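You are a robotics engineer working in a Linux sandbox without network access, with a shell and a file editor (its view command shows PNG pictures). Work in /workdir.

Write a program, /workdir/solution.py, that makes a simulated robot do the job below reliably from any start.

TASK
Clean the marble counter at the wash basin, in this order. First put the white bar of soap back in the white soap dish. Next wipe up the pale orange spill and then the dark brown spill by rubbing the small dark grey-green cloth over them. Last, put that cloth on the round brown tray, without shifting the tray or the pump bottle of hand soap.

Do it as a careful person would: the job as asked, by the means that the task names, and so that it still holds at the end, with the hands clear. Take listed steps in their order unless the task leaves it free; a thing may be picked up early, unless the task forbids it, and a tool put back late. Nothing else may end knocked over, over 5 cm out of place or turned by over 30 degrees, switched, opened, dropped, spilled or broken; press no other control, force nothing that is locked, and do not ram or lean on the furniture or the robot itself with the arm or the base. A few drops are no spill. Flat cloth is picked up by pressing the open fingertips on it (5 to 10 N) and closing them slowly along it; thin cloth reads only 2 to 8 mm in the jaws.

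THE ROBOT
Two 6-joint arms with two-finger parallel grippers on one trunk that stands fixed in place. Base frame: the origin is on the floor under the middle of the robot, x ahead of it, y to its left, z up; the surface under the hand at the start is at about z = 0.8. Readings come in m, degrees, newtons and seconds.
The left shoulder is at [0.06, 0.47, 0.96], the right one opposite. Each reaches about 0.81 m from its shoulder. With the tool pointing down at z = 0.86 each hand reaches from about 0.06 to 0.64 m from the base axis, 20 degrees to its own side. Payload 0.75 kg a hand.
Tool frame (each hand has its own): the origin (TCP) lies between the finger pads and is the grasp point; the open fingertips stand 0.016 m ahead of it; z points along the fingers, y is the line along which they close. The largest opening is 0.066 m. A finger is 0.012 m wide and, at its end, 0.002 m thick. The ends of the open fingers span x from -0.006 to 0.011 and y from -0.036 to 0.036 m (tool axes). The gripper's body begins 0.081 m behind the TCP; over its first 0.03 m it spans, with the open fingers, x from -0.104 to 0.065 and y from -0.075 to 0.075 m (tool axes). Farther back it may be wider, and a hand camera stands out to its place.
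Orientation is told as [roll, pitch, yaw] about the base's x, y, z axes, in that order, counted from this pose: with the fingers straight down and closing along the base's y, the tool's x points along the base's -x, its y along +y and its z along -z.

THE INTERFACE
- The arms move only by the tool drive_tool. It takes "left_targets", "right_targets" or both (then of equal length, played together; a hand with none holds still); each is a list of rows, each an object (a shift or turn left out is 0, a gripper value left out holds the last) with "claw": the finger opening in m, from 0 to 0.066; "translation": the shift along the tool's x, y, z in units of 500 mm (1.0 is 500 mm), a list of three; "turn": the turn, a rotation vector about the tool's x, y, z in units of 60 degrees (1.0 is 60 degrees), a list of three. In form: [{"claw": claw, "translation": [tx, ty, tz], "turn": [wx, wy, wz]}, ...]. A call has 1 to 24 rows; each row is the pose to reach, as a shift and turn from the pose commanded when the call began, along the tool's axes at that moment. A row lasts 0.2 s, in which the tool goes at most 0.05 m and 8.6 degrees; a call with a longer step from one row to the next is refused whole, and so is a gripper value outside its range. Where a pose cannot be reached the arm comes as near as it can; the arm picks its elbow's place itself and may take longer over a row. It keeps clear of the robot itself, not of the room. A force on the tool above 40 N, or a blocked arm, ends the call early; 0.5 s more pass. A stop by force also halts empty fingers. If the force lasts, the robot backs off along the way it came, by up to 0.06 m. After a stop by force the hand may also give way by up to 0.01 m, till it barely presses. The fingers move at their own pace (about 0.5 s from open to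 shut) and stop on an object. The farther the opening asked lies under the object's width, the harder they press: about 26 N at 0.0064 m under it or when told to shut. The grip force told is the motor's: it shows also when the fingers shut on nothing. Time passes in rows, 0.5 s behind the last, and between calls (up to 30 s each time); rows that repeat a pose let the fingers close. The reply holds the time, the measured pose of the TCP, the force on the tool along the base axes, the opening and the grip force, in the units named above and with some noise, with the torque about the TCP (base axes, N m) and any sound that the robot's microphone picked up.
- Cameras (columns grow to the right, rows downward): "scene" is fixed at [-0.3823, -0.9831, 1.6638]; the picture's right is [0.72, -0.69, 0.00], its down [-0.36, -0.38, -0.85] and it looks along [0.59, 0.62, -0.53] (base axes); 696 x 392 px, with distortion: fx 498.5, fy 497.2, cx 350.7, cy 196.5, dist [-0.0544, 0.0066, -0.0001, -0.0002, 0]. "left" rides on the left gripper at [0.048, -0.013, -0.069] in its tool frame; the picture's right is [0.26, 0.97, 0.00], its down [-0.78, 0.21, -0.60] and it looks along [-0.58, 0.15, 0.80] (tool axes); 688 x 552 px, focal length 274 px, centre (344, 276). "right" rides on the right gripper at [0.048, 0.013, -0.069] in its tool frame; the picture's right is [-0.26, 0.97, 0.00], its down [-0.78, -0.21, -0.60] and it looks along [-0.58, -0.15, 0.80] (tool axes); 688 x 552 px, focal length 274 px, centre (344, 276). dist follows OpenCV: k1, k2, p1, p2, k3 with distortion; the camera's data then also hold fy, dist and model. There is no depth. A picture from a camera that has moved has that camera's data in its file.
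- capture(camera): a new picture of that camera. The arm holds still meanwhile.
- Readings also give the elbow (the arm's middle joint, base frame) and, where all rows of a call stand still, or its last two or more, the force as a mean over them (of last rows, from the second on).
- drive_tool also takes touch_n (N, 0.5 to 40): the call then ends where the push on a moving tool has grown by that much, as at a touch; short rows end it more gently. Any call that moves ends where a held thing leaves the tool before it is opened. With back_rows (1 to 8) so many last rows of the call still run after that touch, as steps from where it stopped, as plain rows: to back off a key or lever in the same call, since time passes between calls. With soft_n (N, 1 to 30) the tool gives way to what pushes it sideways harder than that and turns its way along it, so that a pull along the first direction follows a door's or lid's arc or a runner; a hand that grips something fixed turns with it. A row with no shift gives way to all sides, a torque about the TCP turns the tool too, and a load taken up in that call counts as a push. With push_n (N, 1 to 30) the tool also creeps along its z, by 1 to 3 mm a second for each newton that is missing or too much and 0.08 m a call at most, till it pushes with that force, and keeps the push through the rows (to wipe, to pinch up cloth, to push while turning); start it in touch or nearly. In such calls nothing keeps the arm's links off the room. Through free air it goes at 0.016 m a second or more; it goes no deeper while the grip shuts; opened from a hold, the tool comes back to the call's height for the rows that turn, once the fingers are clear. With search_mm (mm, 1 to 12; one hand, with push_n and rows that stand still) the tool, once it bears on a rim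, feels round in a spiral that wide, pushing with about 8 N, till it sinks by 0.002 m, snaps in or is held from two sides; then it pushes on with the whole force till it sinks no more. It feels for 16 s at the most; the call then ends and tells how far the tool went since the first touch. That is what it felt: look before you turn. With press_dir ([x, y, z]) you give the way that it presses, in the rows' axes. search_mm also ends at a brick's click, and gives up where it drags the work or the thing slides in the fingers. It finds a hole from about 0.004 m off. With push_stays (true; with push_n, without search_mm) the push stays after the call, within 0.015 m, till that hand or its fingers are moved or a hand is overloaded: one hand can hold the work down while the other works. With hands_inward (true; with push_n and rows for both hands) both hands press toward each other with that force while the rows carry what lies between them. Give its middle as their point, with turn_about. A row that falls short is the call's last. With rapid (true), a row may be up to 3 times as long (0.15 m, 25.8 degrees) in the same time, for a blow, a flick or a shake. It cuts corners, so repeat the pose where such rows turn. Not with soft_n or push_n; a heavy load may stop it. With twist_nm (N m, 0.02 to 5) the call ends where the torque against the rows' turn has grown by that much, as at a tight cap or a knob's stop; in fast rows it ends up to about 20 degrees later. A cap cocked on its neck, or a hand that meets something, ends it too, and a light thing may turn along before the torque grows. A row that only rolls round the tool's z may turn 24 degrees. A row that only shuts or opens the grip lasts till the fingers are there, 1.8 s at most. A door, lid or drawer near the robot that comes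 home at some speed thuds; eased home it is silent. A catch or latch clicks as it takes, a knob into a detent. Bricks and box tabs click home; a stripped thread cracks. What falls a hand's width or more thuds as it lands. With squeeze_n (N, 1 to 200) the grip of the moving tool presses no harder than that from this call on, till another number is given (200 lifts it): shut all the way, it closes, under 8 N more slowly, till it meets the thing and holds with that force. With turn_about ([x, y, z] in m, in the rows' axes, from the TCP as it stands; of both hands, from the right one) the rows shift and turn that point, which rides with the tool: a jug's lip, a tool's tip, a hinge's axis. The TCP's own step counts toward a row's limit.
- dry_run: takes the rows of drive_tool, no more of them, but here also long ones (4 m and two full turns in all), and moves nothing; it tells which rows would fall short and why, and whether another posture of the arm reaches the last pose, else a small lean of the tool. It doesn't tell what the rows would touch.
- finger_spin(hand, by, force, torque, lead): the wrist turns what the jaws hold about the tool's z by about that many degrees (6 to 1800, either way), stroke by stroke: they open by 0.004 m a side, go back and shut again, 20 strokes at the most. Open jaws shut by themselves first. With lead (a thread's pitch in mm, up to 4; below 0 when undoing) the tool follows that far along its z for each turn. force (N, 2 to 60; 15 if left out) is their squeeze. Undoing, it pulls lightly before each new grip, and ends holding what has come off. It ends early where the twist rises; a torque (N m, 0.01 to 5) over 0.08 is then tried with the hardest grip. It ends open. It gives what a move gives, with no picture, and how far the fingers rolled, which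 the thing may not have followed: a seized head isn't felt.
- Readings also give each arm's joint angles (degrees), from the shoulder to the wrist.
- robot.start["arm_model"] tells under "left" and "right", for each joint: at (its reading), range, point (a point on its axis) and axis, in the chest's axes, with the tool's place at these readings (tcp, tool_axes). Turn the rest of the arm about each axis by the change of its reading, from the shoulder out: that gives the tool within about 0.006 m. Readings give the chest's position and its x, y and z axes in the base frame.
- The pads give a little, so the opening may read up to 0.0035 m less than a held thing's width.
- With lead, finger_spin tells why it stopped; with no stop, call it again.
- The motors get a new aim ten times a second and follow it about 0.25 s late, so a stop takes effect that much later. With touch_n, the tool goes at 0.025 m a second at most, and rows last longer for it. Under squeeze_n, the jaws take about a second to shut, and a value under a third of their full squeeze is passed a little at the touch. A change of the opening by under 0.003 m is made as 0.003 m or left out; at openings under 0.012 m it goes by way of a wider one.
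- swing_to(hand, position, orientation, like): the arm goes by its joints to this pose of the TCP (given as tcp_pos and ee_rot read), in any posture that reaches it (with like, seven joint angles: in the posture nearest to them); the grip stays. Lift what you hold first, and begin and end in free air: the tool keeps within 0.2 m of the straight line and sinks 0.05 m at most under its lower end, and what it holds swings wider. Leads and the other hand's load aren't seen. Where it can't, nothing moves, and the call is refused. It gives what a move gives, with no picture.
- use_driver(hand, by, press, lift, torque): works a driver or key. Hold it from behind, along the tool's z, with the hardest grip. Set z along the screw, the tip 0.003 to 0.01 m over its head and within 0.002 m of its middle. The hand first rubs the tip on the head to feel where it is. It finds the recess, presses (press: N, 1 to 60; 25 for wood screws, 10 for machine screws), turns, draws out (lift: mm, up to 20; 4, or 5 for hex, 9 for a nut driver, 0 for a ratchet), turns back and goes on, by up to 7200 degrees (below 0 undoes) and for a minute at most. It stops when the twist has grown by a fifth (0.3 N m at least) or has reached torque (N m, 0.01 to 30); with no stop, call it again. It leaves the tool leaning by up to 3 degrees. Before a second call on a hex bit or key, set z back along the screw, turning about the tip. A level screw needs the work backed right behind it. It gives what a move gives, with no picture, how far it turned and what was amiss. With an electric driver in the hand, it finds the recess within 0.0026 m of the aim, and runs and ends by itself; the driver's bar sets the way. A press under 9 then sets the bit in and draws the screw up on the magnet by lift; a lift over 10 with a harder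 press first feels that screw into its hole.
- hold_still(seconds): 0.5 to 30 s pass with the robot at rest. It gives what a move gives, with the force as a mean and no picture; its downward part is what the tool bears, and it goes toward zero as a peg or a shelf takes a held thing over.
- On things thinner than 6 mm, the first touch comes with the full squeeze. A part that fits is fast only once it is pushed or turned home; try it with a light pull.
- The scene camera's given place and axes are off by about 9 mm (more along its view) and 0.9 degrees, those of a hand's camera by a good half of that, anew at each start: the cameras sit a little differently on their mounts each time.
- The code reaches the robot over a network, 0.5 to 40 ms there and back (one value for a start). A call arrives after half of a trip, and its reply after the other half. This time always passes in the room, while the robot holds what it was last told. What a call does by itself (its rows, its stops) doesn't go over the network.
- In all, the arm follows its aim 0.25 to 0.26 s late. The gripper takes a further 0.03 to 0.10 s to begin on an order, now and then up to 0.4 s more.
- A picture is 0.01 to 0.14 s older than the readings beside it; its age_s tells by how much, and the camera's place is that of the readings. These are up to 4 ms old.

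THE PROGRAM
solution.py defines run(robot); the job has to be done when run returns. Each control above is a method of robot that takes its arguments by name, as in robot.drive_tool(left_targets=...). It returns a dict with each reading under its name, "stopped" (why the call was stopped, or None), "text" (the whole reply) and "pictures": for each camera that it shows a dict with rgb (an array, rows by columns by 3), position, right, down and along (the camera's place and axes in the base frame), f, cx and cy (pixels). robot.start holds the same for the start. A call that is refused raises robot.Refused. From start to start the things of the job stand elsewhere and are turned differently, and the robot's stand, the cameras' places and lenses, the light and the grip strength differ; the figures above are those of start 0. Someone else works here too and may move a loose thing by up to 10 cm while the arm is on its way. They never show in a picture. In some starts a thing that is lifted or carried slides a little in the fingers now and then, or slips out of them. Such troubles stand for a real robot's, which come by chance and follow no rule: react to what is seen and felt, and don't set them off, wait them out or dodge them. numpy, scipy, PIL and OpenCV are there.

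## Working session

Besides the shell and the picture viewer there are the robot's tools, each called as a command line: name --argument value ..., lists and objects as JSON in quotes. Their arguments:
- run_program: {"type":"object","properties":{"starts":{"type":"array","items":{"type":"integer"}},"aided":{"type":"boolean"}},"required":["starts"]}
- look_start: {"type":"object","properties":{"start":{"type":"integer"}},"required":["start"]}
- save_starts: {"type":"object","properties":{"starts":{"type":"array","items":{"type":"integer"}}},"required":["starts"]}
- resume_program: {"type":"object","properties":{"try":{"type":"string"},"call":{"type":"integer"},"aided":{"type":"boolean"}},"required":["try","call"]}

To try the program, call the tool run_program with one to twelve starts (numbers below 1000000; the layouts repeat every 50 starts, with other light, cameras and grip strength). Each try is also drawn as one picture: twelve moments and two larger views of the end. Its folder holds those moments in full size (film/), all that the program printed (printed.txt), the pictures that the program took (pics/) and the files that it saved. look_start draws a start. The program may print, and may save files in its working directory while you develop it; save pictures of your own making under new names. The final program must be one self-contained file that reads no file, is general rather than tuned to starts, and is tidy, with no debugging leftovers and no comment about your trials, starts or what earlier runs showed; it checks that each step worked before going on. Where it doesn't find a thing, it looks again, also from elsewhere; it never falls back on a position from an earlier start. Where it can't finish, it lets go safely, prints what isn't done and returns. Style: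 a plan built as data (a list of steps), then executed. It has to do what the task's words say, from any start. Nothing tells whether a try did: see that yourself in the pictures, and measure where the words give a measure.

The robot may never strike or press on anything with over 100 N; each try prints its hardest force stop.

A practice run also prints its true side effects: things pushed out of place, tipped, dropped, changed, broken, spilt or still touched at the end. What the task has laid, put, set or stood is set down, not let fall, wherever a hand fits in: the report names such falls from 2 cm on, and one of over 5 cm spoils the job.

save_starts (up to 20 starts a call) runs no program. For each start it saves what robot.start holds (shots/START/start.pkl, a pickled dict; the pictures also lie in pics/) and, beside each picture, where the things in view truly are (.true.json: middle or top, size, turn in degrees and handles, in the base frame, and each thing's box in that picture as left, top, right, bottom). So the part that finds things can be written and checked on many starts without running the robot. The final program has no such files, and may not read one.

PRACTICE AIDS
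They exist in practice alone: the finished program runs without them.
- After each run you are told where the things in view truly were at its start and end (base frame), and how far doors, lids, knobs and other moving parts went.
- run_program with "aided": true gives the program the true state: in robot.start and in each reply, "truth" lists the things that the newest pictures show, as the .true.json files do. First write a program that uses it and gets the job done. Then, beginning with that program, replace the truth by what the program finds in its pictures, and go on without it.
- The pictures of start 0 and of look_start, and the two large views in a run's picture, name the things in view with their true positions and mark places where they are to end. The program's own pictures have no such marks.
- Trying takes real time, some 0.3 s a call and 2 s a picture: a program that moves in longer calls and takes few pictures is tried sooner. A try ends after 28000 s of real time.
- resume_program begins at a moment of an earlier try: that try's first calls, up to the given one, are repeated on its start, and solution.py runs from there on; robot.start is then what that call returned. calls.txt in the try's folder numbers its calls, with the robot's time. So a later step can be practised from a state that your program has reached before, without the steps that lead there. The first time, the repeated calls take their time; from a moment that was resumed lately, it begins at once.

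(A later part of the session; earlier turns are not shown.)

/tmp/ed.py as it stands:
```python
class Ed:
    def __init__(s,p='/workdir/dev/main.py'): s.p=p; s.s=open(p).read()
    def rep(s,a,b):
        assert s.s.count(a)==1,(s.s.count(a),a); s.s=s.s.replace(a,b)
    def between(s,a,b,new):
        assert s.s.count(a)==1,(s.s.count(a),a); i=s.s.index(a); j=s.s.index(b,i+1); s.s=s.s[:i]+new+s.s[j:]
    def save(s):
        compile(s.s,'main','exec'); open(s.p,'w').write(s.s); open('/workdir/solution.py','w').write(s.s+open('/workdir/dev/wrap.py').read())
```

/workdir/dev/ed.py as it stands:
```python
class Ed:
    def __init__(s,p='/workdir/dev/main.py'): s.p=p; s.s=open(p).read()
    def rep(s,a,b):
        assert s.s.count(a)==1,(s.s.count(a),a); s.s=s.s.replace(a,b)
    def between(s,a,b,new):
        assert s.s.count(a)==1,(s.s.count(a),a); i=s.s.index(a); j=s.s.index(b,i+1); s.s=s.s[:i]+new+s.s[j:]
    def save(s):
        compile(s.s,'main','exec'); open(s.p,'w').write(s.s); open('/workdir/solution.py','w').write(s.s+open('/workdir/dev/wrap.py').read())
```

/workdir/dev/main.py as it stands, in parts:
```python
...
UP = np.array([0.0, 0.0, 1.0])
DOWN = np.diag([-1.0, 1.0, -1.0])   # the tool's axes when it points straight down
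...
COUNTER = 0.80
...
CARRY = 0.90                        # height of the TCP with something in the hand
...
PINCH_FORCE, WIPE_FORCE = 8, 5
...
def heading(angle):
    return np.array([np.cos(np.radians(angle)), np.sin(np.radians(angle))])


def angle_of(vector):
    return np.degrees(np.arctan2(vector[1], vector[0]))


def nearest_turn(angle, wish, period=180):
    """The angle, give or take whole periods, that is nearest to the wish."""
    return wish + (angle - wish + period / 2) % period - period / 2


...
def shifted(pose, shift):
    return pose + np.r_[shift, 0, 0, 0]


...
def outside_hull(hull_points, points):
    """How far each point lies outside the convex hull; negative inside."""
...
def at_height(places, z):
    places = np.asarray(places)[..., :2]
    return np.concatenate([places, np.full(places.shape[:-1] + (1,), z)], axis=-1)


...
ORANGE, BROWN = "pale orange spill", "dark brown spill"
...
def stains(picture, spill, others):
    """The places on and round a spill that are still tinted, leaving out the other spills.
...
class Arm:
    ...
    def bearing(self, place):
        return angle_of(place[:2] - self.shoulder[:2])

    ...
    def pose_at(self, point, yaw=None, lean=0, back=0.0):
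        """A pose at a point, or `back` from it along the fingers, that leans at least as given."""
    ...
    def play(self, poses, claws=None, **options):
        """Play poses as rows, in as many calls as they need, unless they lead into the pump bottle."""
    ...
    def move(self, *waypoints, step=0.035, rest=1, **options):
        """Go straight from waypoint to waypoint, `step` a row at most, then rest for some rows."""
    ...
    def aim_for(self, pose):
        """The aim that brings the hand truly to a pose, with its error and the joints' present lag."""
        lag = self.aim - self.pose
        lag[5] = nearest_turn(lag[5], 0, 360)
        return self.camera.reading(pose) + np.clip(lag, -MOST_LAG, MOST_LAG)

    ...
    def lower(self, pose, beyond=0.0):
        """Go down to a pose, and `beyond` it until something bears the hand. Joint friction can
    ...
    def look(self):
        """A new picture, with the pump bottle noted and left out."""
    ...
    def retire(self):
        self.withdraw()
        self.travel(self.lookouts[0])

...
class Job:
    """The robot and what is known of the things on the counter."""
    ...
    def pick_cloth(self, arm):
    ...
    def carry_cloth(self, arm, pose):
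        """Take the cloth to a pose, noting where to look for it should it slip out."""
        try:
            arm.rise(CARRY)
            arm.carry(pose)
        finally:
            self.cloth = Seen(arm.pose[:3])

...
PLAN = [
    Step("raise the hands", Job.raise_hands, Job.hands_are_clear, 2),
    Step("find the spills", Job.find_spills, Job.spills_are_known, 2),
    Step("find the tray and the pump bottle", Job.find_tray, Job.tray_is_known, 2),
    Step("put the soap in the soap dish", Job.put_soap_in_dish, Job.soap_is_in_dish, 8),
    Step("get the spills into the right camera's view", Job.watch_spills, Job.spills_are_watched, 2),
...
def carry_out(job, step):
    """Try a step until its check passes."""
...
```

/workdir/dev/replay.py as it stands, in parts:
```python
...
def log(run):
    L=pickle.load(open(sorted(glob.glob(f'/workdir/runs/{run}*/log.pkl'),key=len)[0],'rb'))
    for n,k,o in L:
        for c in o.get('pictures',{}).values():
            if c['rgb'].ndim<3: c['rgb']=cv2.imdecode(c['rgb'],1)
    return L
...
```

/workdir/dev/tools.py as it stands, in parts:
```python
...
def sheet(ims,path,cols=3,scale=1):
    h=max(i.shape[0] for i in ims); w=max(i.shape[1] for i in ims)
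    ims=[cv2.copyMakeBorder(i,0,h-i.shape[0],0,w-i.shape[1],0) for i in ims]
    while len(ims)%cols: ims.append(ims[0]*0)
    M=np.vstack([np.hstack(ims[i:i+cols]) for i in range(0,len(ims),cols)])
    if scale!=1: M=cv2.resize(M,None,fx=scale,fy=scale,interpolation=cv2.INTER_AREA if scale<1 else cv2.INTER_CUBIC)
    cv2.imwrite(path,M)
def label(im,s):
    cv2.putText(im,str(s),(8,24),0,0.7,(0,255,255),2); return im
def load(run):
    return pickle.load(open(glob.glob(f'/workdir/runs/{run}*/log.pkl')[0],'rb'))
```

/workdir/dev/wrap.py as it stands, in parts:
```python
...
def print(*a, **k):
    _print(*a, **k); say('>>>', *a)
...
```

run_program --starts '[33]'

```text
start 33: the program ran to its end; ended at 78 s after 75 calls; force stops 0; side effects: cloth is still touched; picture: runs/018_start33/film.png
truly, at the start (base frame, m): bar of soap middle [0.374, -0.526, 0.815], turned -116.0 degrees; soap dish top [0.521, -0.469, 0.81], turned -55.0 degrees; cleaning cloth middle [0.695, 0.461, 0.81], its own corners [[0.642, 0.516, 0.818], [0.648, 0.525, 0.822], [0.726, 0.519, 0.803], [0.723, 0.514, 0.801]], 18% lying open; round tray top [0.38, -0.22, 0.804], turned -90.0 degrees; soap pump middle [0.419, -0.193, 0.98], slid to -0.0 (shut 0.0, open 0.012); pump collar middle [0.42, -0.195, 0.883], turned -90.0 degrees; hand soap bottle middle [0.42, -0.195, 0.871], turned -90.0 degrees; round tray middle [0.38, -0.22, 0.812], turned -90.0 degrees; soap dish middle [0.521, -0.469, 0.812], turned -55.0 degrees; sponge middle [0.67, -0.33, 0.816]
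truly, at the end (base frame, m): bar of soap middle [0.374, -0.526, 0.815], turned -116.0 degrees; soap dish top [0.521, -0.469, 0.81], turned -55.0 degrees; cleaning cloth middle [0.262, 0.163, 0.867], its own corners [[0.209, 0.186, 0.879], [0.215, 0.198, 0.874], [0.263, 0.184, 0.827], [0.26, 0.179, 0.83]], 10% lying open; round tray top [0.38, -0.22, 0.804], turned -90.0 degrees; soap pump middle [0.419, -0.193, 0.98], slid to -0.0 (shut 0.0, open 0.012); pump collar middle [0.42, -0.195, 0.883], turned -90.0 degrees; hand soap bottle middle [0.42, -0.195, 0.871], turned -90.0 degrees; round tray middle [0.38, -0.22, 0.812], turned -90.0 degrees; left towel ring middle [0.404, 0.444, 0.657], turned to 0.0 degrees (shut 0.0, open 90.0)
truly, parts that move: soap pump slides from 0 (shut) to 12 (open) mm: -0 at the start, -0 to -0 on the way, -0 at the end; left towel ring turns from 0 (shut) to 90 (open) degrees: 0 at the start, 0 to 0 on the way, 0 at the end; tap temperature swivel turns from -40 (shut) to 40 (open) degrees: 14 at the start, 14 to 14 on the way, 14 at the end; tap lever turns from 0 (shut) to 25 (open) degrees: -0 at the start, -0 to -0 on the way, -0 at the end; pop-up waste slides from 0 (shut) to 11 (open) mm: -0 at the start, -0 to -0 on the way, -0 at the end
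39.2 [  0.684   0.462   0.852  -1.618 -22.489  -0.498] {}
40.4 [  0.686   0.462   0.902  -1.63  -22.282  -0.776] {}
46.3 [ 0.269  0.118  0.894  0.588  0.156 24.301] {}
47.5 [ 0.267  0.112  0.857 -0.52   1.081 25.7  ] {}
49.2 [ 0.268  0.114  0.833 -0.653  1.35  25.8  ] {'touch_n': 6}
50.6 [ 0.268  0.114  0.831 -0.745  1.306 25.901] {'push_n': 5}
52.3 [ 0.312  0.028  0.827 -1.241  1.175 26.008] {'push_n': 5}
54.0 [ 0.306  0.085  0.828 -0.838  1.483 26.101] {'push_n': 5}
55.8 [ 0.319  0.081  0.827 -1.241  1.175 26.008] {'push_n': 5}
57.5 [ 0.346  0.052  0.828 -0.838  1.483 26.101] {'push_n': 5}
59.3 [ 0.326  0.136  0.828 -1.239  1.177 25.908] {'push_n': 5}
61.0 [ 0.367  0.054  0.827 -1.29   1.037 26.209] {'push_n': 5}
62.8 [ 0.344  0.104  0.828 -0.838  1.483 26.101] {'push_n': 5}
64.5 [ 0.338  0.091  0.827 -1.158  0.989 26.307] {'push_n': 5}
66.2 [ 0.346  0.052  0.828 -0.84   1.481 26.201] {'push_n': 5}
68.0 [ 0.292  0.121  0.827 -1.155  0.993 26.107] {'push_n': 5}
69.7 [ 0.328  0.036  0.827 -1.289  1.039 26.109] {'push_n': 5}
71.5 [ 0.288  0.077  0.828 -0.794  1.393 26.101] {'push_n': 5}
72.8 [ 3.1900e-01  1.2000e-02  8.2800e-01 -8.3800e-01  1.4830e+00  2.6101e+01] {'push_n': 5}
74.2 [3.1500e-01 1.7000e-02 8.6700e-01 1.9000e+00 3.1620e+00 2.6146e+01] {}
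75.1 [3.1600e-01 1.5000e-02 9.0000e-01 1.9000e+00 3.1620e+00 2.6146e+01] {}
78.2 [ 0.27   0.172  0.888  1.825  1.292 24.992] {}
pale orange spill [0.31937833 0.07297906 0.8       ] [0.29332679 0.03643524] [0.34932679 0.11043524]
dark brown spill [0.43879882 0.1299906  0.8       ] [0.4061435  0.09165442] [0.4701435  0.16965442]
```

```bash
cd /workdir && cp dev/main.py solution.py && cat > dev/fin3.py <<'E'
import cv2,glob,json,sys,numpy as np
from tools import sheet,label
ims=[]
fs=sorted(glob.glob(f'/workdir/runs/{sys.argv[1]}/pics/*_right.png'))
P=np.array([json.load(open(f[:-3]+'json'))['position'] for f in fs])
fs=[f for f,p in zip(fs,P) if np.abs(p-P[-1]).max()<0.003]
a=cv2.imread(fs[0]).astype(np.float32)
box=np.s_[110:290,270:450]
g=170/np.percentile(a[box],80)
for f in fs:
    im=np.clip(cv2.imread(f)[box]*g,0,255).astype(np.uint8)
    ims.append(label(cv2.resize(im,(250,250),interpolation=cv2.INTER_CUBIC),f[-13:-10]))
sheet(ims,'/workdir/viz/a.png',cols=6,scale=1)
E
dev/py /workdir/dev/fin3.py 018_start33
```

```text
(no output)
```

View /workdir/viz/a.png

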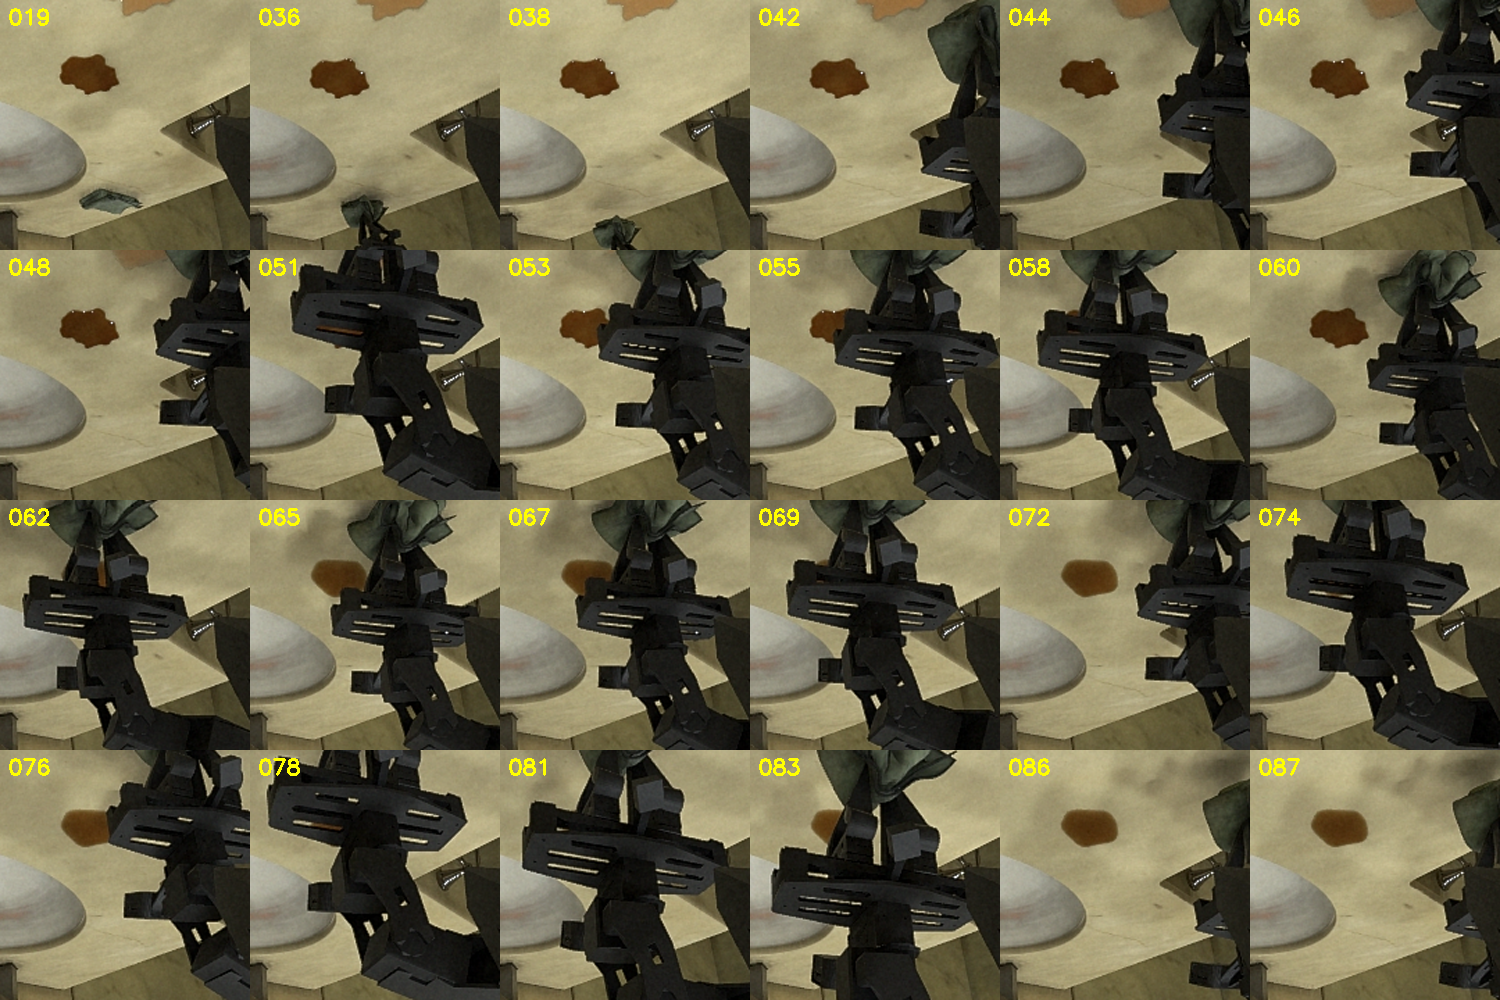

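```bash
cd /workdir && cp dev/main.py solution.py && cat > dev/lanes_test.py <<'E'


def one_lane(self, name, offsets):
    arm = self.left
    yaw = angle_of(self.spills[BROWN].at - self.spills[ORANGE].at)
    yaw = nearest_turn(yaw, arm.bearing(self.spills[name].at))
    axes = np.array([heading(yaw), heading(yaw + 90)])
    dirty = self.dirty[name] @ axes.T
    low, high = dirty.min(0), dirty.max(0)
    mid = (low + high) / 2
    print("extent", low - mid, high - mid, "brown from", (self.spills[BROWN].cells @ axes.T).min(0) - mid)
    path = [at_height(np.array([mid[0] + o, end]) @ axes, COUNTER + 0.032)
            for o in offsets for end in (high[1] + 0.02, low[1] - 0.02)]
    path.append(at_height(np.array([mid[0] + offsets[-1], high[1] + 0.02]) @ axes, COUNTER + 0.032))
    turned = arm.pose_at(max(path, key=lambda point: norm(point - arm.shoulder)), yaw)[3:]
    start = np.r_[path[0], turned]
    if not arm.load:
        self.pick_cloth(arm)
    self.carry_cloth(arm, np.r_[start[:2], CARRY, turned])
    arm.move(arm.aim_for(shifted(start, 0.02 * UP)), step=0.02, rest=0)
    arm.lower(start)
    arm.play([arm.aim] * 4, push_n=WIPE_FORCE)
    arm.move(*[np.r_[point[:2], arm.aim[2:]] for point in path[1:]], step=0.025, push_n=WIPE_FORCE)
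    self.carry_cloth(arm, np.r_[self.spills[name].at[:2] + 0.13 * axes[1], CARRY, turned])
    others = [spill for other, spill in self.watched.items() if other != name]
    left = stains(self.right.look(), self.watched[name], others)
    print(offsets, None if left is None else len(left))


def run(robot):
    job = Job(robot)
    for step in PLAN[:3] + PLAN[4:5]:
        carry_out(job, step._replace(attempts=1))
    for o in (-0.03, -0.03, -0.015, -0.015, 0, 0, 0, 0.01, 0.01, 0.02, 0.03):
        one_lane(job, ORANGE, [o])
E
cat dev/lanes_test.py >> solution.py; sed -i 's/box=np.s_\[110:290,270:450\]/box=np.s_[50:230,270:450]/' dev/fin3.py
```

```text
(no output)
```

run_program --starts '[33]'

```text
start 33: the program ran to its end; ended at 184 s after 141 calls; force stops 0; side effects: cloth is still touched; picture: runs/019_start33/film.png
truly, at the start (base frame, m): bar of soap middle [0.374, -0.526, 0.815], turned -116.0 degrees; soap dish top [0.521, -0.469, 0.81], turned -55.0 degrees; cleaning cloth middle [0.695, 0.461, 0.81], its own corners [[0.642, 0.516, 0.818], [0.648, 0.525, 0.822], [0.726, 0.519, 0.803], [0.723, 0.514, 0.801]], 18% lying open; round tray top [0.38, -0.22, 0.804], turned -90.0 degrees; soap pump middle [0.419, -0.193, 0.98], slid to -0.0 (shut 0.0, open 0.012); pump collar middle [0.42, -0.195, 0.883], turned -90.0 degrees; hand soap bottle middle [0.42, -0.195, 0.871], turned -90.0 degrees; round tray middle [0.38, -0.22, 0.812], turned -90.0 degrees; soap dish middle [0.521, -0.469, 0.812], turned -55.0 degrees; sponge middle [0.67, -0.33, 0.816]
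truly, at the end (base frame, m): bar of soap middle [0.374, -0.526, 0.815], turned -116.0 degrees; soap dish top [0.521, -0.469, 0.81], turned -55.0 degrees; cleaning cloth middle [0.255, 0.182, 0.87], its own corners [[0.204, 0.209, 0.886], [0.212, 0.219, 0.876], [0.246, 0.209, 0.835], [0.241, 0.201, 0.836]], 10% lying open; round tray top [0.38, -0.22, 0.804], turned -90.0 degrees; soap pump middle [0.419, -0.193, 0.98], slid to -0.0 (shut 0.0, open 0.012); pump collar middle [0.42, -0.195, 0.883], turned -90.0 degrees; hand soap bottle middle [0.42, -0.195, 0.871], turned -90.0 degrees; round tray middle [0.38, -0.22, 0.812], turned -90.0 degrees; left towel ring middle [0.404, 0.444, 0.657], turned to 0.0 degrees (shut 0.0, open 90.0)
truly, parts that move: soap pump slides from 0 (shut) to 12 (open) mm: -0 at the start, -0 to -0 on the way, -0 at the end; left towel ring turns from 0 (shut) to 90 (open) degrees: 0 at the start, 0 to 0 on the way, 0 at the end; tap temperature swivel turns from -40 (shut) to 40 (open) degrees: 14 at the start, 14 to 14 on the way, 14 at the end; tap lever turns from 0 (shut) to 25 (open) degrees: -0 at the start, -0 to -0 on the way, -0 at the end; pop-up waste slides from 0 (shut) to 11 (open) mm: -0 at the start, -0 to -0 on the way, -0 at the end
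extent [-0.03216055 -0.03852024] [0.03216055 0.03852024] brown from [ 0.09374824 -0.03962329]
[-0.03] 152
extent [-0.03216055 -0.03852024] [0.03216055 0.03852024] brown from [ 0.09374824 -0.03962329]
[-0.03] 81
extent [-0.03216055 -0.03852024] [0.03216055 0.03852024] brown from [ 0.09374824 -0.03962329]
[-0.015] 0
extent [-0.03216055 -0.03852024] [0.03216055 0.03852024] brown from [ 0.09374824 -0.03962329]
[-0.015] 0
extent [-0.03216055 -0.03852024] [0.03216055 0.03852024] brown from [ 0.09374824 -0.03962329]
[0] 0
extent [-0.03216055 -0.03852024] [0.03216055 0.03852024] brown from [ 0.09374824 -0.03962329]
[0] 0
extent [-0.03216055 -0.03852024] [0.03216055 0.03852024] brown from [ 0.09374824 -0.03962329]
[0] 0
extent [-0.03216055 -0.03852024] [0.03216055 0.03852024] brown from [ 0.09374824 -0.03962329]
[0.01] 0
extent [-0.03216055 -0.03852024] [0.03216055 0.03852024] brown from [ 0.09374824 -0.03962329]
[0.01] 0
extent [-0.03216055 -0.03852024] [0.03216055 0.03852024] brown from [ 0.09374824 -0.03962329]
[0.02] 0
extent [-0.03216055 -0.03852024] [0.03216055 0.03852024] brown from [ 0.09374824 -0.03962329]
[0.03] 0
```

```bash
cd /workdir && cp dev/main.py solution.py && dev/py /workdir/dev/fin3.py 019_start33
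```

```text
(no output)
```

View /workdir/viz/a.png

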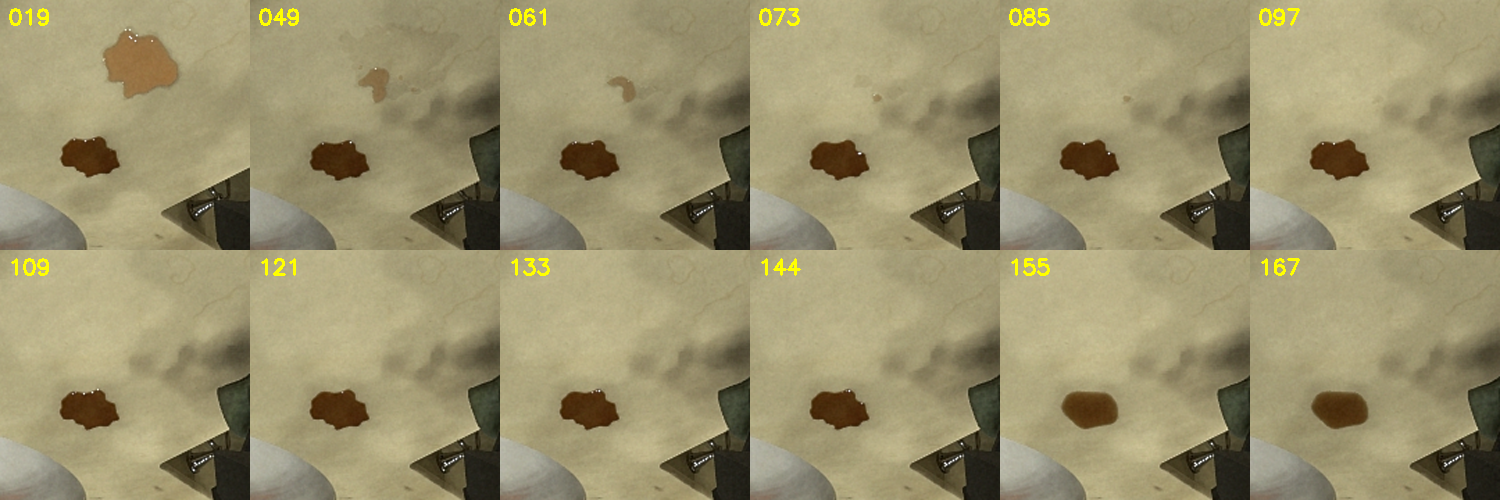

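```bash
cd /workdir && cat > dev/e_reach.py <<'E'
from ed import Ed
e=Ed()
e.rep('''CLOTH_TRAIL = 0.022                 # how far along the tool's x the held cloth's middle is
''','''CLOTH_TRAIL = 0.022                 # how far along the tool's x the held cloth's middle is
CLOTH_REACH = 0.095                 # how far from the TCP the rubbing cloth may still touch
''')
e.rep('''        self.dirty = {name: spill.cells for name, spill in self.spills.items()}
        arm.retire()
''','''        arm.retire()
        # So that the brown spill stays untouched till its turn, the side of the orange one that
        # faces it is left to the cloth's edge.
        orange, brown = self.spills[ORANGE].cells, self.spills[BROWN].cells
        gaps = outside_hull(brown, orange)
        self.dirty = {ORANGE: orange[gaps >= min(CLOTH_REACH, np.median(gaps))], BROWN: brown}
''')
e.rep('''        self.dirty = {}      # the places that are still to be wiped''','''        self.dirty = {}      # the places that the hand still has to rub over''')
e.save()
E
dev/py /workdir/dev/e_reach.py; diff dev/final_017.py dev/main.py; cat dev/wrap.py | head -70
```

```text
47a48
> CLOTH_REACH = 0.095                 # how far from the TCP the rubbing cloth may still touch
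796c797
<         self.dirty = {}      # the places that are still to be wiped
---
>         self.dirty = {}      # the places that the hand still has to rub over
818d818
<         self.dirty = {name: spill.cells for name, spill in self.spills.items()}
819a820,824
>         # So that the brown spill stays untouched till its turn, the side of the orange one that
>         # faces it is left to the cloth's edge.
>         orange, brown = self.spills[ORANGE].cells, self.spills[BROWN].cells
>         gaps = outside_hull(brown, orange)
>         self.dirty = {ORANGE: orange[gaps >= min(CLOTH_REACH, np.median(gaps))], BROWN: brown}


import pickle as _pickle, time as _time, os as _os, glob as _glob
_OUT = open('out.txt', 'w')
def say(*a): _print(*a, file=_OUT, flush=True)
np.set_printoptions(precision=4, suppress=True, linewidth=220)
class _Proxy:
    def __init__(s, r):
        s._r = r; s.start = r.start; s.Refused = r.Refused; s.old = []
        if 'RESUME' in globals():
            s.old = _pickle.load(open(_glob.glob(f'/workdir/runs/{RESUME[0]}*/log.pkl')[0], 'rb'))[:RESUME[1] + 1]
            for n, k, o in s.old:
                for c in o.get('pictures', {}).values(): c['rgb'] = cv2.imdecode(c['rgb'], 1)
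            s.start = s.old[0][2]
        s.log = [('start', {}, s.start)]
    def __getattr__(s, name):
        def f(**kw):
            n = len(s.log)
            if n < len(s.old):
                assert s.old[n][0] == name, (n, name, s.old[n][0]); o = s.old[n][2]
            else:
                try: o = getattr(s._r, name)(**kw)
                except s.Refused as e: say('  REFUSED', name, e); raise
            s.log.append((name, kw, o))
            if name == 'capture': say(f'  #{n} capture', kw['camera'])
            elif 'left_tcp_pos' in o:
                h = kw.get('hand') or ('left' if 'left_targets' in kw else 'right')
                opt = {k: v for k, v in kw.items() if k.endswith('_n')}
                extra = [l for l in o['text'].split('\n') if 'sound' in l or 'short' in l or 'heard' in l]
                say(f'  #{n} t{o["time"]}', name[:5], h[0], len(kw.get(h + '_targets', [])), opt or '', o[h + '_tcp_pos'], o[h + '_ee_rot'], 'F', o[h + '_contact_force'], 'w', o[h + '_grip_width'], o['stopped'] or '', *extra)
            return o
        return f
def _trace(name):
    g = globals()[name]
    def f(picture, *a, **k):
        t = _time.process_time(); r = g(picture, *a, **k)
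        x = (list(a) + list(k.values()) + [0])[0]; tag = x.name if hasattr(x, 'name') else (x if isinstance(x, str) else '')
        if isinstance(r, Seen): say('     ', name, tag, r.at, round(float(r.yaw), 1), '' if r.cells is None else len(r.cells), 'err', np.r_[picture.camera.error[:5], picture.camera.error[5] * 1e3].round(1), 'mount', ((picture.camera.place - picture.camera.given_place) * 1e3).round(1), 'cpu %.1f' % (_time.process_time() - t))
        elif isinstance(r, tuple): say('     ', name, *[np.round(x, 4) if np.size(x) < 8 else np.shape(x) for x in r])
        elif r is not None or name not in ('find_bottle',): say('     ', name, tag, r if r is None or np.size(r) < 8 else np.shape(r))
        return r
    globals()[name] = f
for _n in ('find_solid', 'find_bottle', 'find_spill', 'find_cloth', 'held_soap', 'soap_on_dish', 'stains', 'cloth_share'):
    if _n in globals(): _trace(_n)
_print = print
def print(*a, **k):
    _print(*a, **k); say('>>>', *a)
_run = run
def run(robot):
    p = _Proxy(robot)
    try: _run(p)
    finally:
        for n, k, o in p.log:
            for c in o.get('pictures', {}).values(): c['rgb'] = cv2.imencode('.png', c['rgb'])[1]
        _pickle.dump(p.log, open('log.pkl', 'wb'))
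```

run_program --starts '[82,85,88,91]'

```text
start 82: the program ran to its end; ended at 235 s after 135 calls; force stops 0; side effects: none; picture: runs/020_start82/film.png
truly, at the start (base frame, m): bar of soap middle [0.453, -0.493, 0.815], turned 123.0 degrees; soap dish top [0.583, -0.51, 0.81], turned -179.0 degrees; cleaning cloth middle [0.745, 0.411, 0.81], its own corners [[0.692, 0.466, 0.818], [0.698, 0.475, 0.822], [0.776, 0.469, 0.803], [0.773, 0.464, 0.801]], 18% lying open; round tray top [0.43, -0.27, 0.804], turned -90.0 degrees; soap pump middle [0.469, -0.243, 0.98], slid to -0.0 (shut 0.0, open 0.012); pump collar middle [0.47, -0.245, 0.883], turned -90.0 degrees; hand soap bottle middle [0.47, -0.245, 0.871], turned -90.0 degrees; round tray middle [0.43, -0.27, 0.812], turned -90.0 degrees
truly, at the end (base frame, m): bar of soap middle [0.584, -0.509, 0.824], turned -179.0 degrees; soap dish top [0.583, -0.51, 0.81], turned -179.0 degrees; cleaning cloth middle [0.377, -0.296, 0.825], its own corners [[0.322, -0.252, 0.836], [0.332, -0.239, 0.824], [0.381, -0.254, 0.81], [0.38, -0.262, 0.805]], 15% lying open; round tray top [0.43, -0.27, 0.804], turned -90.0 degrees; soap pump middle [0.469, -0.243, 0.98], slid to -0.0 (shut 0.0, open 0.012); pump collar middle [0.47, -0.245, 0.883], turned -90.0 degrees; hand soap bottle middle [0.47, -0.245, 0.871], turned -90.0 degrees; round tray middle [0.43, -0.27, 0.812], turned -90.0 degrees; soap dish middle [0.583, -0.51, 0.812], turned -179.0 degrees
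truly, parts that move: soap pump slides from 0 (shut) to 12 (open) mm: -0 at the start, -0 to -0 on the way, -0 at the end; left towel ring turns from 0 (shut) to 90 (open) degrees: 0 at the start, 0 to 0 on the way, 0 at the end; tap lever turns from 0 (shut) to 25 (open) degrees: -0 at the start, -0 to -0 on the way, -0 at the end; tap temperature swivel turns from -40 (shut) to 40 (open) degrees: 14 at the start, 14 to 14 on the way, 14 at the end; pop-up waste slides from 0 (shut) to 11 (open) mm: -0 at the start, -0 to -0 on the way, -0 at the end
The job is done.

start 85: the program ran to its end; ended at 236 s after 136 calls; force stops 0; side effects: none; picture: runs/020_start85/film.png
truly, at the start (base frame, m): bar of soap middle [0.278, -0.533, 0.815], turned 32.0 degrees; soap dish top [0.525, -0.561, 0.81], turned -159.0 degrees; cleaning cloth middle [0.695, 0.461, 0.81], its own corners [[0.642, 0.516, 0.818], [0.648, 0.525, 0.822], [0.726, 0.519, 0.803], [0.723, 0.514, 0.801]], 18% lying open; round tray top [0.38, -0.22, 0.804], turned -90.0 degrees; soap pump middle [0.419, -0.193, 0.98], slid to -0.0 (shut 0.0, open 0.012); pump collar middle [0.42, -0.195, 0.883], turned -90.0 degrees; hand soap bottle middle [0.42, -0.195, 0.871], turned -90.0 degrees; round tray middle [0.38, -0.22, 0.812], turned -90.0 degrees; soap dish middle [0.525, -0.561, 0.812], turned -159.0 degrees; sponge middle [0.67, -0.33, 0.816]; toothbrush middle [0.69, -0.52, 0.808], turned -82.0 degrees; top drawer unit drawer middle [0.382, -0.463, 0.657], slid to 0.0 (shut 0.0, open 0.333); plastic cup middle [0.79, -0.5, 0.85], turned -90.0 degrees; nail brush middle [0.8, -0.34, 0.817], turned -75.0 degrees
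truly, at the end (base frame, m): bar of soap middle [0.523, -0.561, 0.824], turned 22.0 degrees; soap dish top [0.525, -0.561, 0.81], turned -159.0 degrees; cleaning cloth middle [0.32, -0.244, 0.825], its own corners [[0.264, -0.207, 0.824], [0.263, -0.198, 0.835], [0.328, -0.21, 0.805], [0.326, -0.222, 0.805]], 14% lying open; round tray top [0.38, -0.22, 0.804], turned -90.0 degrees; soap pump middle [0.419, -0.193, 0.98], slid to -0.0 (shut 0.0, open 0.012); hand soap bottle middle [0.42, -0.195, 0.871], turned -90.0 degrees; round tray middle [0.38, -0.22, 0.812], turned -90.0 degrees; soap dish middle [0.525, -0.561, 0.812], turned -159.0 degrees; sponge middle [0.67, -0.33, 0.816]; left towel ring middle [0.404, 0.444, 0.657], turned to 0.0 degrees (shut 0.0, open 90.0); top drawer unit drawer middle [0.382, -0.463, 0.657], slid to 0.0 (shut 0.0, open 0.333); toothbrush middle [0.69, -0.52, 0.808], turned -82.0 degrees
truly, parts that move: soap pump slides from 0 (shut) to 12 (open) mm: -0 at the start, -0 to -0 on the way, -0 at the end; top drawer unit drawer slides from 0 (shut) to 333 (open) mm: 0 at the start, 0 to 0 on the way, 0 at the end; left towel ring turns from 0 (shut) to 90 (open) degrees: 0 at the start, 0 to 0 on the way, 0 at the end; second drawer unit drawer slides from 0 (shut) to 333 (open) mm: 0 at the start, 0 to 0 on the way, 0 at the end; tap lever turns from 0 (shut) to 25 (open) degrees: -0 at the start, -0 to -0 on the way, -0 at the end; pop-up waste slides from 0 (shut) to 11 (open) mm: -0 at the start, -0 to -0 on the way, -0 at the end
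The job is done.

start 88: the program ran to its end; ended at 236 s after 136 calls; force stops 0; side effects: none; picture: runs/020_start88/film.png
truly, at the start (base frame, m): bar of soap middle [0.288, -0.455, 0.815], turned -95.0 degrees; soap dish top [0.57, -0.442, 0.81], turned -11.0 degrees; cleaning cloth middle [0.695, 0.511, 0.81], its own corners [[0.642, 0.566, 0.818], [0.648, 0.575, 0.822], [0.726, 0.569, 0.803], [0.723, 0.564, 0.801]], 18% lying open; round tray top [0.38, -0.17, 0.804], turned -90.0 degrees; soap pump middle [0.419, -0.143, 0.98], slid to -0.0 (shut 0.0, open 0.012); pump collar middle [0.42, -0.145, 0.883], turned -90.0 degrees; hand soap bottle middle [0.42, -0.145, 0.871], turned -90.0 degrees; round tray middle [0.38, -0.17, 0.812], turned -90.0 degrees
truly, at the end (base frame, m): bar of soap middle [0.57, -0.44, 0.824], turned 170.0 degrees; soap dish top [0.57, -0.442, 0.81], turned -11.0 degrees; cleaning cloth middle [0.327, -0.193, 0.824], its own corners [[0.28, -0.153, 0.815], [0.281, -0.139, 0.826], [0.354, -0.156, 0.805], [0.337, -0.177, 0.805]], 14% lying open; round tray top [0.38, -0.17, 0.804], turned -90.0 degrees; soap pump middle [0.419, -0.143, 0.98], slid to -0.0 (shut 0.0, open 0.012); pump collar middle [0.42, -0.145, 0.883], turned -90.0 degrees; soap dish middle [0.57, -0.442, 0.812], turned -11.0 degrees; hand soap bottle middle [0.42, -0.145, 0.871], turned -90.0 degrees; round tray middle [0.38, -0.17, 0.812], turned -90.0 degrees; sponge middle [0.67, -0.28, 0.816]; left towel ring middle [0.404, 0.494, 0.657], turned to 0.0 degrees (shut 0.0, open 90.0); toothbrush middle [0.69, -0.47, 0.808], turned -82.0 degrees
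truly, parts that move: soap pump slides from 0 (shut) to 12 (open) mm: -0 at the start, -0 to -0 on the way, -0 at the end; left towel ring turns from 0 (shut) to 90 (open) degrees: 0 at the start, 0 to 0 on the way, 0 at the end; right towel ring turns from 0 (shut) to 90 (open) degrees: 0 at the start, 0 to 0 on the way, 0 at the end; tap temperature swivel turns from -40 (shut) to 40 (open) degrees: 14 at the start, 14 to 14 on the way, 14 at the end; tap lever turns from 0 (shut) to 25 (open) degrees: -0 at the start, -0 to -0 on the way, -0 at the end; pop-up waste slides from 0 (shut) to 11 (open) mm: -0 at the start, -0 to -0 on the way, -0 at the end
The job is done.

start 91: the program ran to its end; ended at 243 s after 144 calls; force stops 0; side effects: none; picture: runs/020_start91/film.png
truly, at the start (base frame, m): bar of soap middle [0.419, -0.367, 0.815], turned 12.0 degrees; soap dish top [0.587, -0.49, 0.81], turned 42.0 degrees; cleaning cloth middle [0.744, 0.511, 0.81], its own corners [[0.692, 0.567, 0.818], [0.698, 0.575, 0.822], [0.776, 0.57, 0.803], [0.773, 0.564, 0.801]], 18% lying open; round tray top [0.43, -0.17, 0.804], turned -90.0 degrees; soap pump middle [0.469, -0.143, 0.98], slid to -0.0 (shut 0.0, open 0.012); pump collar middle [0.47, -0.145, 0.883], turned -90.0 degrees; hand soap bottle middle [0.47, -0.145, 0.871], turned -90.0 degrees; round tray middle [0.43, -0.17, 0.812], turned -90.0 degrees
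truly, at the end (base frame, m): bar of soap middle [0.588, -0.491, 0.824], turned 41.0 degrees; soap dish top [0.587, -0.49, 0.81], turned 43.0 degrees; cleaning cloth middle [0.396, -0.221, 0.824], its own corners [[0.345, -0.183, 0.816], [0.353, -0.168, 0.814], [0.4, -0.179, 0.805], [0.398, -0.207, 0.807]], 15% lying open; soap dish middle [0.587, -0.49, 0.812], turned 43.0 degrees; round tray middle [0.43, -0.17, 0.812], turned -90.0 degrees; left towel ring middle [0.454, 0.494, 0.657], turned to 0.0 degrees (shut 0.0, open 90.0); top drawer unit drawer middle [0.432, -0.412, 0.657], slid to 0.0 (shut 0.0, open 0.333)
truly, parts that move: soap pump slides from 0 (shut) to 12 (open) mm: -0 at the start, -0 to -0 on the way, -0 at the end; left towel ring turns from 0 (shut) to 90 (open) degrees: 0 at the start, 0 to 0 on the way, 0 at the end; top drawer unit drawer slides from 0 (shut) to 333 (open) mm: 0 at the start, 0 to 0 on the way, 0 at the end; tap lever turns from 0 (shut) to 25 (open) degrees: -0 at the start, -0 to -0 on the way, -0 at the end; tap temperature swivel turns from -40 (shut) to 40 (open) degrees: 14 at the start, 14 to 14 on the way, 14 at the end; pop-up waste slides from 0 (shut) to 11 (open) mm: -0 at the start, -0 to -0 on the way, -0 at the end
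The job is done.
```

```bash
cd /workdir && cat > dev/fin2.py <<'E'
import cv2,glob,json,sys,numpy as np
from tools import sheet,label
ims=[]
S=int(sys.argv[1]); cols=int(sys.argv[2])
for run in sys.argv[3:]:
    fs=sorted(glob.glob(f'/workdir/runs/{run}/pics/*_right.png'))
    P=np.array([json.load(open(f[:-3]+'json'))['position'] for f in fs])
    same=[i for i in range(len(P)-3) if np.ptp(P[i:i+4],axis=0).max()<0.003]
    i=same[0]; k=same[-1]+2
    a=cv2.imread(fs[i]).astype(np.float32)
    r=np.log(a[...,2]+4)-np.log(a[...,0]+4); r-=np.median(r[:250])
    m=cv2.morphologyEx(((r>0.8)&(a[...,2]>35)).astype(np.uint8),cv2.MORPH_OPEN,np.ones((7,7)))
    m[260:]=0; m[:,:250]=0; m[:,420:]=0
    c=np.argwhere(m).mean(0).astype(int)
    box=np.s_[max(c[0]-115,0):c[0]+35,c[1]-55:c[1]+95]
    g=170/np.percentile(a[box],80)
    for j,t in ((i,'before'),(i+1,'1st'),(k,'2nd')):
        im=np.clip(cv2.imread(fs[j])[box]*g,0,255).astype(np.uint8)
        ims.append(label(cv2.resize(im,(S,S),interpolation=cv2.INTER_CUBIC),f'{run[9:]} {t}'))
    print(run,len(same),fs[i][-13:],fs[k][-13:])
sheet(ims,'/workdir/viz/a.png',cols=cols,scale=1)
E
dev/py /workdir/dev/fin2.py 250 6 020_start82 020_start85 020_start88 020_start91
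```

```text
020_start82 1 060_right.png 120_right.png
020_start85 1 058_right.png 120_right.png
020_start88 1 060_right.png 120_right.png
020_start91 1 068_right.png 128_right.png
```

View /workdir/viz/a.png

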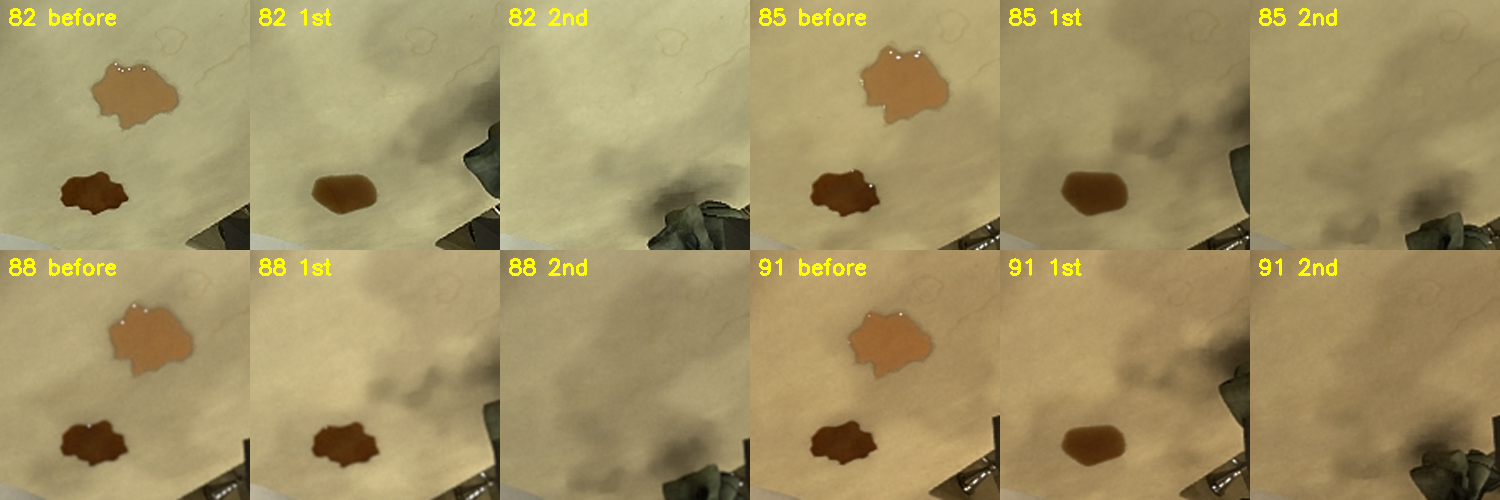

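```bash
cd /workdir && cat > dev/fin4.py <<'E'
from replay import *
import sys,re
for run in sys.argv[1:]:
    out=open(f'/workdir/runs/{run}/out.txt').read().split('\n')
    sp={}
    for l in out:
        m=re.match(r'  #(\d+) (\w+)( right| left)?',l)
        if m and m[2]=='capture': cam=m[3]
        if 'find_spill' in l and cam==' left' and '[' in l:
            sp['o' if 'orange' in l else 'b']=np.array([float(x) for x in l.split('[')[1].split(']')[0].split()]); last=l
    u=(sp['b']-sp['o'])[:2]; d=np.linalg.norm(u); u/=d
    print(run,sp,'d %.3f'%d, last.split('err')[1])
    L=log(run)
    done=False
    for n,(name,kw,o) in enumerate(L):
        if name=='drive_tool' and kw.get('push_n')==5:
            prev=L[n-1][2]
            p=np.array(o['left_tcp_pos']); 
            R=Rotation.from_euler('xyz',o['left_ee_rot'],degrees=True).as_matrix()@DOWN
            T=np.array([r['translation'] for r in kw['left_targets']])*0.5@R.T
            along=(p[:2]-sp['o'][:2])@u+(T[:,:2]-T[-1,:2])@u
            print('  ',n,len(T),'along %.3f..%.3f'%(along.min(),along.max()),'z',p[2],np.round(o['left_ee_rot'],1),o['left_grip_width'])
            done=True
        elif done and name=='capture': break
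E
dev/py /workdir/dev/fin4.py 020_start82 020_start85 020_start88 020_start91; grep -h "find_cloth" runs/020_start8[258]/out.txt runs/020_start91/out.txt | cut -c1-130 | awk 'NR%9<=3 && NR%9>0'
```

```text
020_start82 {'o': array([0.3717, 0.0084, 0.8   ]), 'b': array([0.4908, 0.0631, 0.8   ])} d 0.131  [ 0.3  0.3 -0.9 -3.6  0.8  0. ] mount [ 1.4 -1.7 -2.7] cpu 0.1
   70 4 along -0.028..-0.028 z 0.8317 [-14.6  -6.7  24.2] 0.0139
   71 24 along -0.025..0.008 z 0.8282 [-14.6  -6.8  24.7] 0.0139
   72 24 along -0.019..0.006 z 0.8279 [-15.3  -6.7  24.6] 0.0137
   73 24 along -0.027..-0.011 z 0.8284 [-14.7  -6.7  24.6] 0.0139
   74 24 along -0.008..0.008 z 0.8276 [-15.3  -6.8  24.7] 0.0137
   75 20 along -0.025..0.001 z 0.8283 [-14.7  -6.7  24.9] 0.0139
020_start85 {'o': array([0.3225, 0.0634, 0.8   ]), 'b': array([0.4412, 0.1189, 0.8   ])} d 0.131  [ 0.   0.2  0.8 -0.9  0.6 -0.1] mount [ 3.6  0.8 -5.6] cpu 0.1
   70 4 along -0.029..-0.029 z 0.8325 [-1.4 -1.  25.9] 0.0155
   71 24 along -0.028..0.009 z 0.8289 [-1.1 -1.  26.1] 0.0157
   72 24 along -0.020..0.010 z 0.8285 [-1.8 -1.1 26.1] 0.0157
   73 24 along -0.029..-0.010 z 0.8287 [-1.2 -1.  26.1] 0.0157
   74 24 along -0.008..0.011 z 0.828 [-1.8 -1.1 26.2] 0.0157
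   75 20 along -0.027..0.002 z 0.8283 [-1.2 -1.2 26.1] 0.0158
020_start88 {'o': array([0.3203, 0.1151, 0.8   ]), 'b': array([0.4391, 0.1718, 0.8   ])} d 0.132  [ 0.   0.   0.1 -0.4  0.1  0. ] mount [-4.4  1.4  6.1] cpu 0.1
   70 4 along -0.029..-0.029 z 0.832 [-0.9 -0.7 25.6] 0.0156
   71 24 along -0.027..0.010 z 0.8281 [-0.6 -0.2 25.9] 0.0158
   72 24 along -0.019..0.010 z 0.8276 [-1.1 -0.3 25.8] 0.0156
   73 24 along -0.028..-0.009 z 0.8276 [-0.6 -0.1 25.9] 0.0158
   74 24 along -0.007..0.011 z 0.8274 [-1.2 -0.3 25.9] 0.0158
   75 20 along -0.027..0.002 z 0.8276 [-0.6 -0.3 25.9] 0.0158
020_start91 {'o': array([0.3664, 0.1142, 0.8   ]), 'b': array([0.4848, 0.1776, 0.8   ])} d 0.134  [-0.1 -0.3 -0.3  2.2 -0.9  0. ] mount [  2.3   3.  -10.3] cpu 0.1
   78 4 along -0.029..-0.029 z 0.8329 [-0.5  2.5 28.2] 0.014
   79 24 along -0.026..0.012 z 0.8308 [-0.4  2.5 28.4] 0.0144
   80 24 along -0.018..0.012 z 0.8298 [-0.8  2.3 28.6] 0.0144
   81 24 along -0.027..-0.007 z 0.8302 [-0.4  2.6 28.4] 0.0144
   82 24 along -0.005..0.014 z 0.8298 [-1.   2.3 28.5] 0.0144
   83 20 along -0.026..0.004 z 0.8305 [-0.6  2.6 28.4] 0.014
      find_cloth  [0.7481 0.4103 0.812 ] 0.0 2845 err [ 0.3  0.3 -0.9 -3.6  0.8  0. ] mount [ 1.4 -1.7 -2.7] cpu 0.2
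      find_cloth  [0.7491 0.3995 0.812 ] 0.0 2987 err [ 0.3  0.3 -0.9 -3.6  0.8  0. ] mount [ 1.4 -1.6 -2.5] cpu 0.1
      find_cloth  [0.7519 0.3979 0.812 ] 0.0 3230 err [ 0.3  0.3 -0.9 -3.6  0.8  0. ] mount [ 1.4 -1.6 -2.5] cpu 0.1
      find_cloth  [0.6948 0.4632 0.812 ] 0.0 2679 err [ 0.   0.2  0.8 -0.9  0.6 -0.1] mount [ 3.8  0.7 -5.8] cpu 0.1
      find_cloth  [0.6957 0.4612 0.812 ] 0.0 2775 err [ 0.   0.2  0.8 -0.9  0.6 -0.1] mount [ 3.8  0.7 -5.8] cpu 0.1
      find_cloth  [0.3273 0.0549 0.812 ] 0.0 1768 err [-0.5 -0.2  0.2 -4.7 -3.5 -3.3] mount [-1.3 -4.5 -1.2] cpu 0.1
      find_cloth  [0.6935 0.512  0.812 ] 0.0 2669 err [ 0.   0.   0.1 -0.4  0.1  0. ] mount [-4.3  1.3  6. ] cpu 0.1
      find_cloth  [0.3194 0.1196 0.812 ] 0.0 1747 err [-0.7 -0.3  1.6 -0.2  0.   0.3] mount [-2.7  2.2 -0.6] cpu 0.1
      find_cloth  [0.3209 0.1176 0.812 ] 0.0 1608 err [-0.7 -0.3  1.7 -0.2  0.   0.3] mount [-2.7  2.2 -0.6] cpu 0.2
      find_cloth  [0.363  0.1321 0.812 ] 0.0 1796 err [-0.3 -0.1  0.6  4.   3.2  3.1] mount [-1.8  3.2  5.5] cpu 0.1
      find_cloth  [0.3659 0.1288 0.812 ] 0.0 1759 err [-0.3 -0.   0.6  4.   3.3  3.3] mount [-1.8  3.2  5.5] cpu 0.2
      find_cloth  [0.3568 0.1375 0.812 ] 0.0 1976 err [-0.3 -0.   0.6  4.   3.3  3.3] mount [-1.8  3.2  5.5] cpu 0.1
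```

```bash
cd /workdir && cat > dev/e_reach2.py <<'E'
from ed import Ed
e=Ed()
e.rep('''CLOTH_REACH = 0.095                 #''','''CLOTH_REACH = 0.102                 #''')
e.rep('''        orange, brown = self.spills[ORANGE].cells, self.spills[BROWN].cells
        gaps = outside_hull(brown, orange)
        self.dirty = {ORANGE: orange[gaps >= min(CLOTH_REACH, np.median(gaps))], BROWN: brown}
''','''        orange, brown = self.spills[ORANGE], self.spills[BROWN]
        toward = heading(angle_of(brown.at - orange.at))
        gaps = (brown.cells @ toward).min() - orange.cells @ toward
        self.dirty = {ORANGE: orange.cells[gaps >= min(CLOTH_REACH, np.percentile(gaps, 70))], BROWN: brown.cells}
''')
e.save()
E
dev/py /workdir/dev/e_reach2.py; diff dev/final_017.py dev/main.py; awk 'length>118' dev/main.py
```

```text
47a48
> CLOTH_REACH = 0.102                 # how far from the TCP the rubbing cloth may still touch
796c797
<         self.dirty = {}      # the places that are still to be wiped
---
>         self.dirty = {}      # the places that the hand still has to rub over
818d818
<         self.dirty = {name: spill.cells for name, spill in self.spills.items()}
819a820,825
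>         # So that the brown spill stays untouched till its turn, the side of the orange one that
>         # faces it is left to the cloth's edge.
>         orange, brown = self.spills[ORANGE], self.spills[BROWN]
>         toward = heading(angle_of(brown.at - orange.at))
>         gaps = (brown.cells @ toward).min() - orange.cells @ toward
>         self.dirty = {ORANGE: orange.cells[gaps >= min(CLOTH_REACH, np.percentile(gaps, 70))], BROWN: brown.cells}
```

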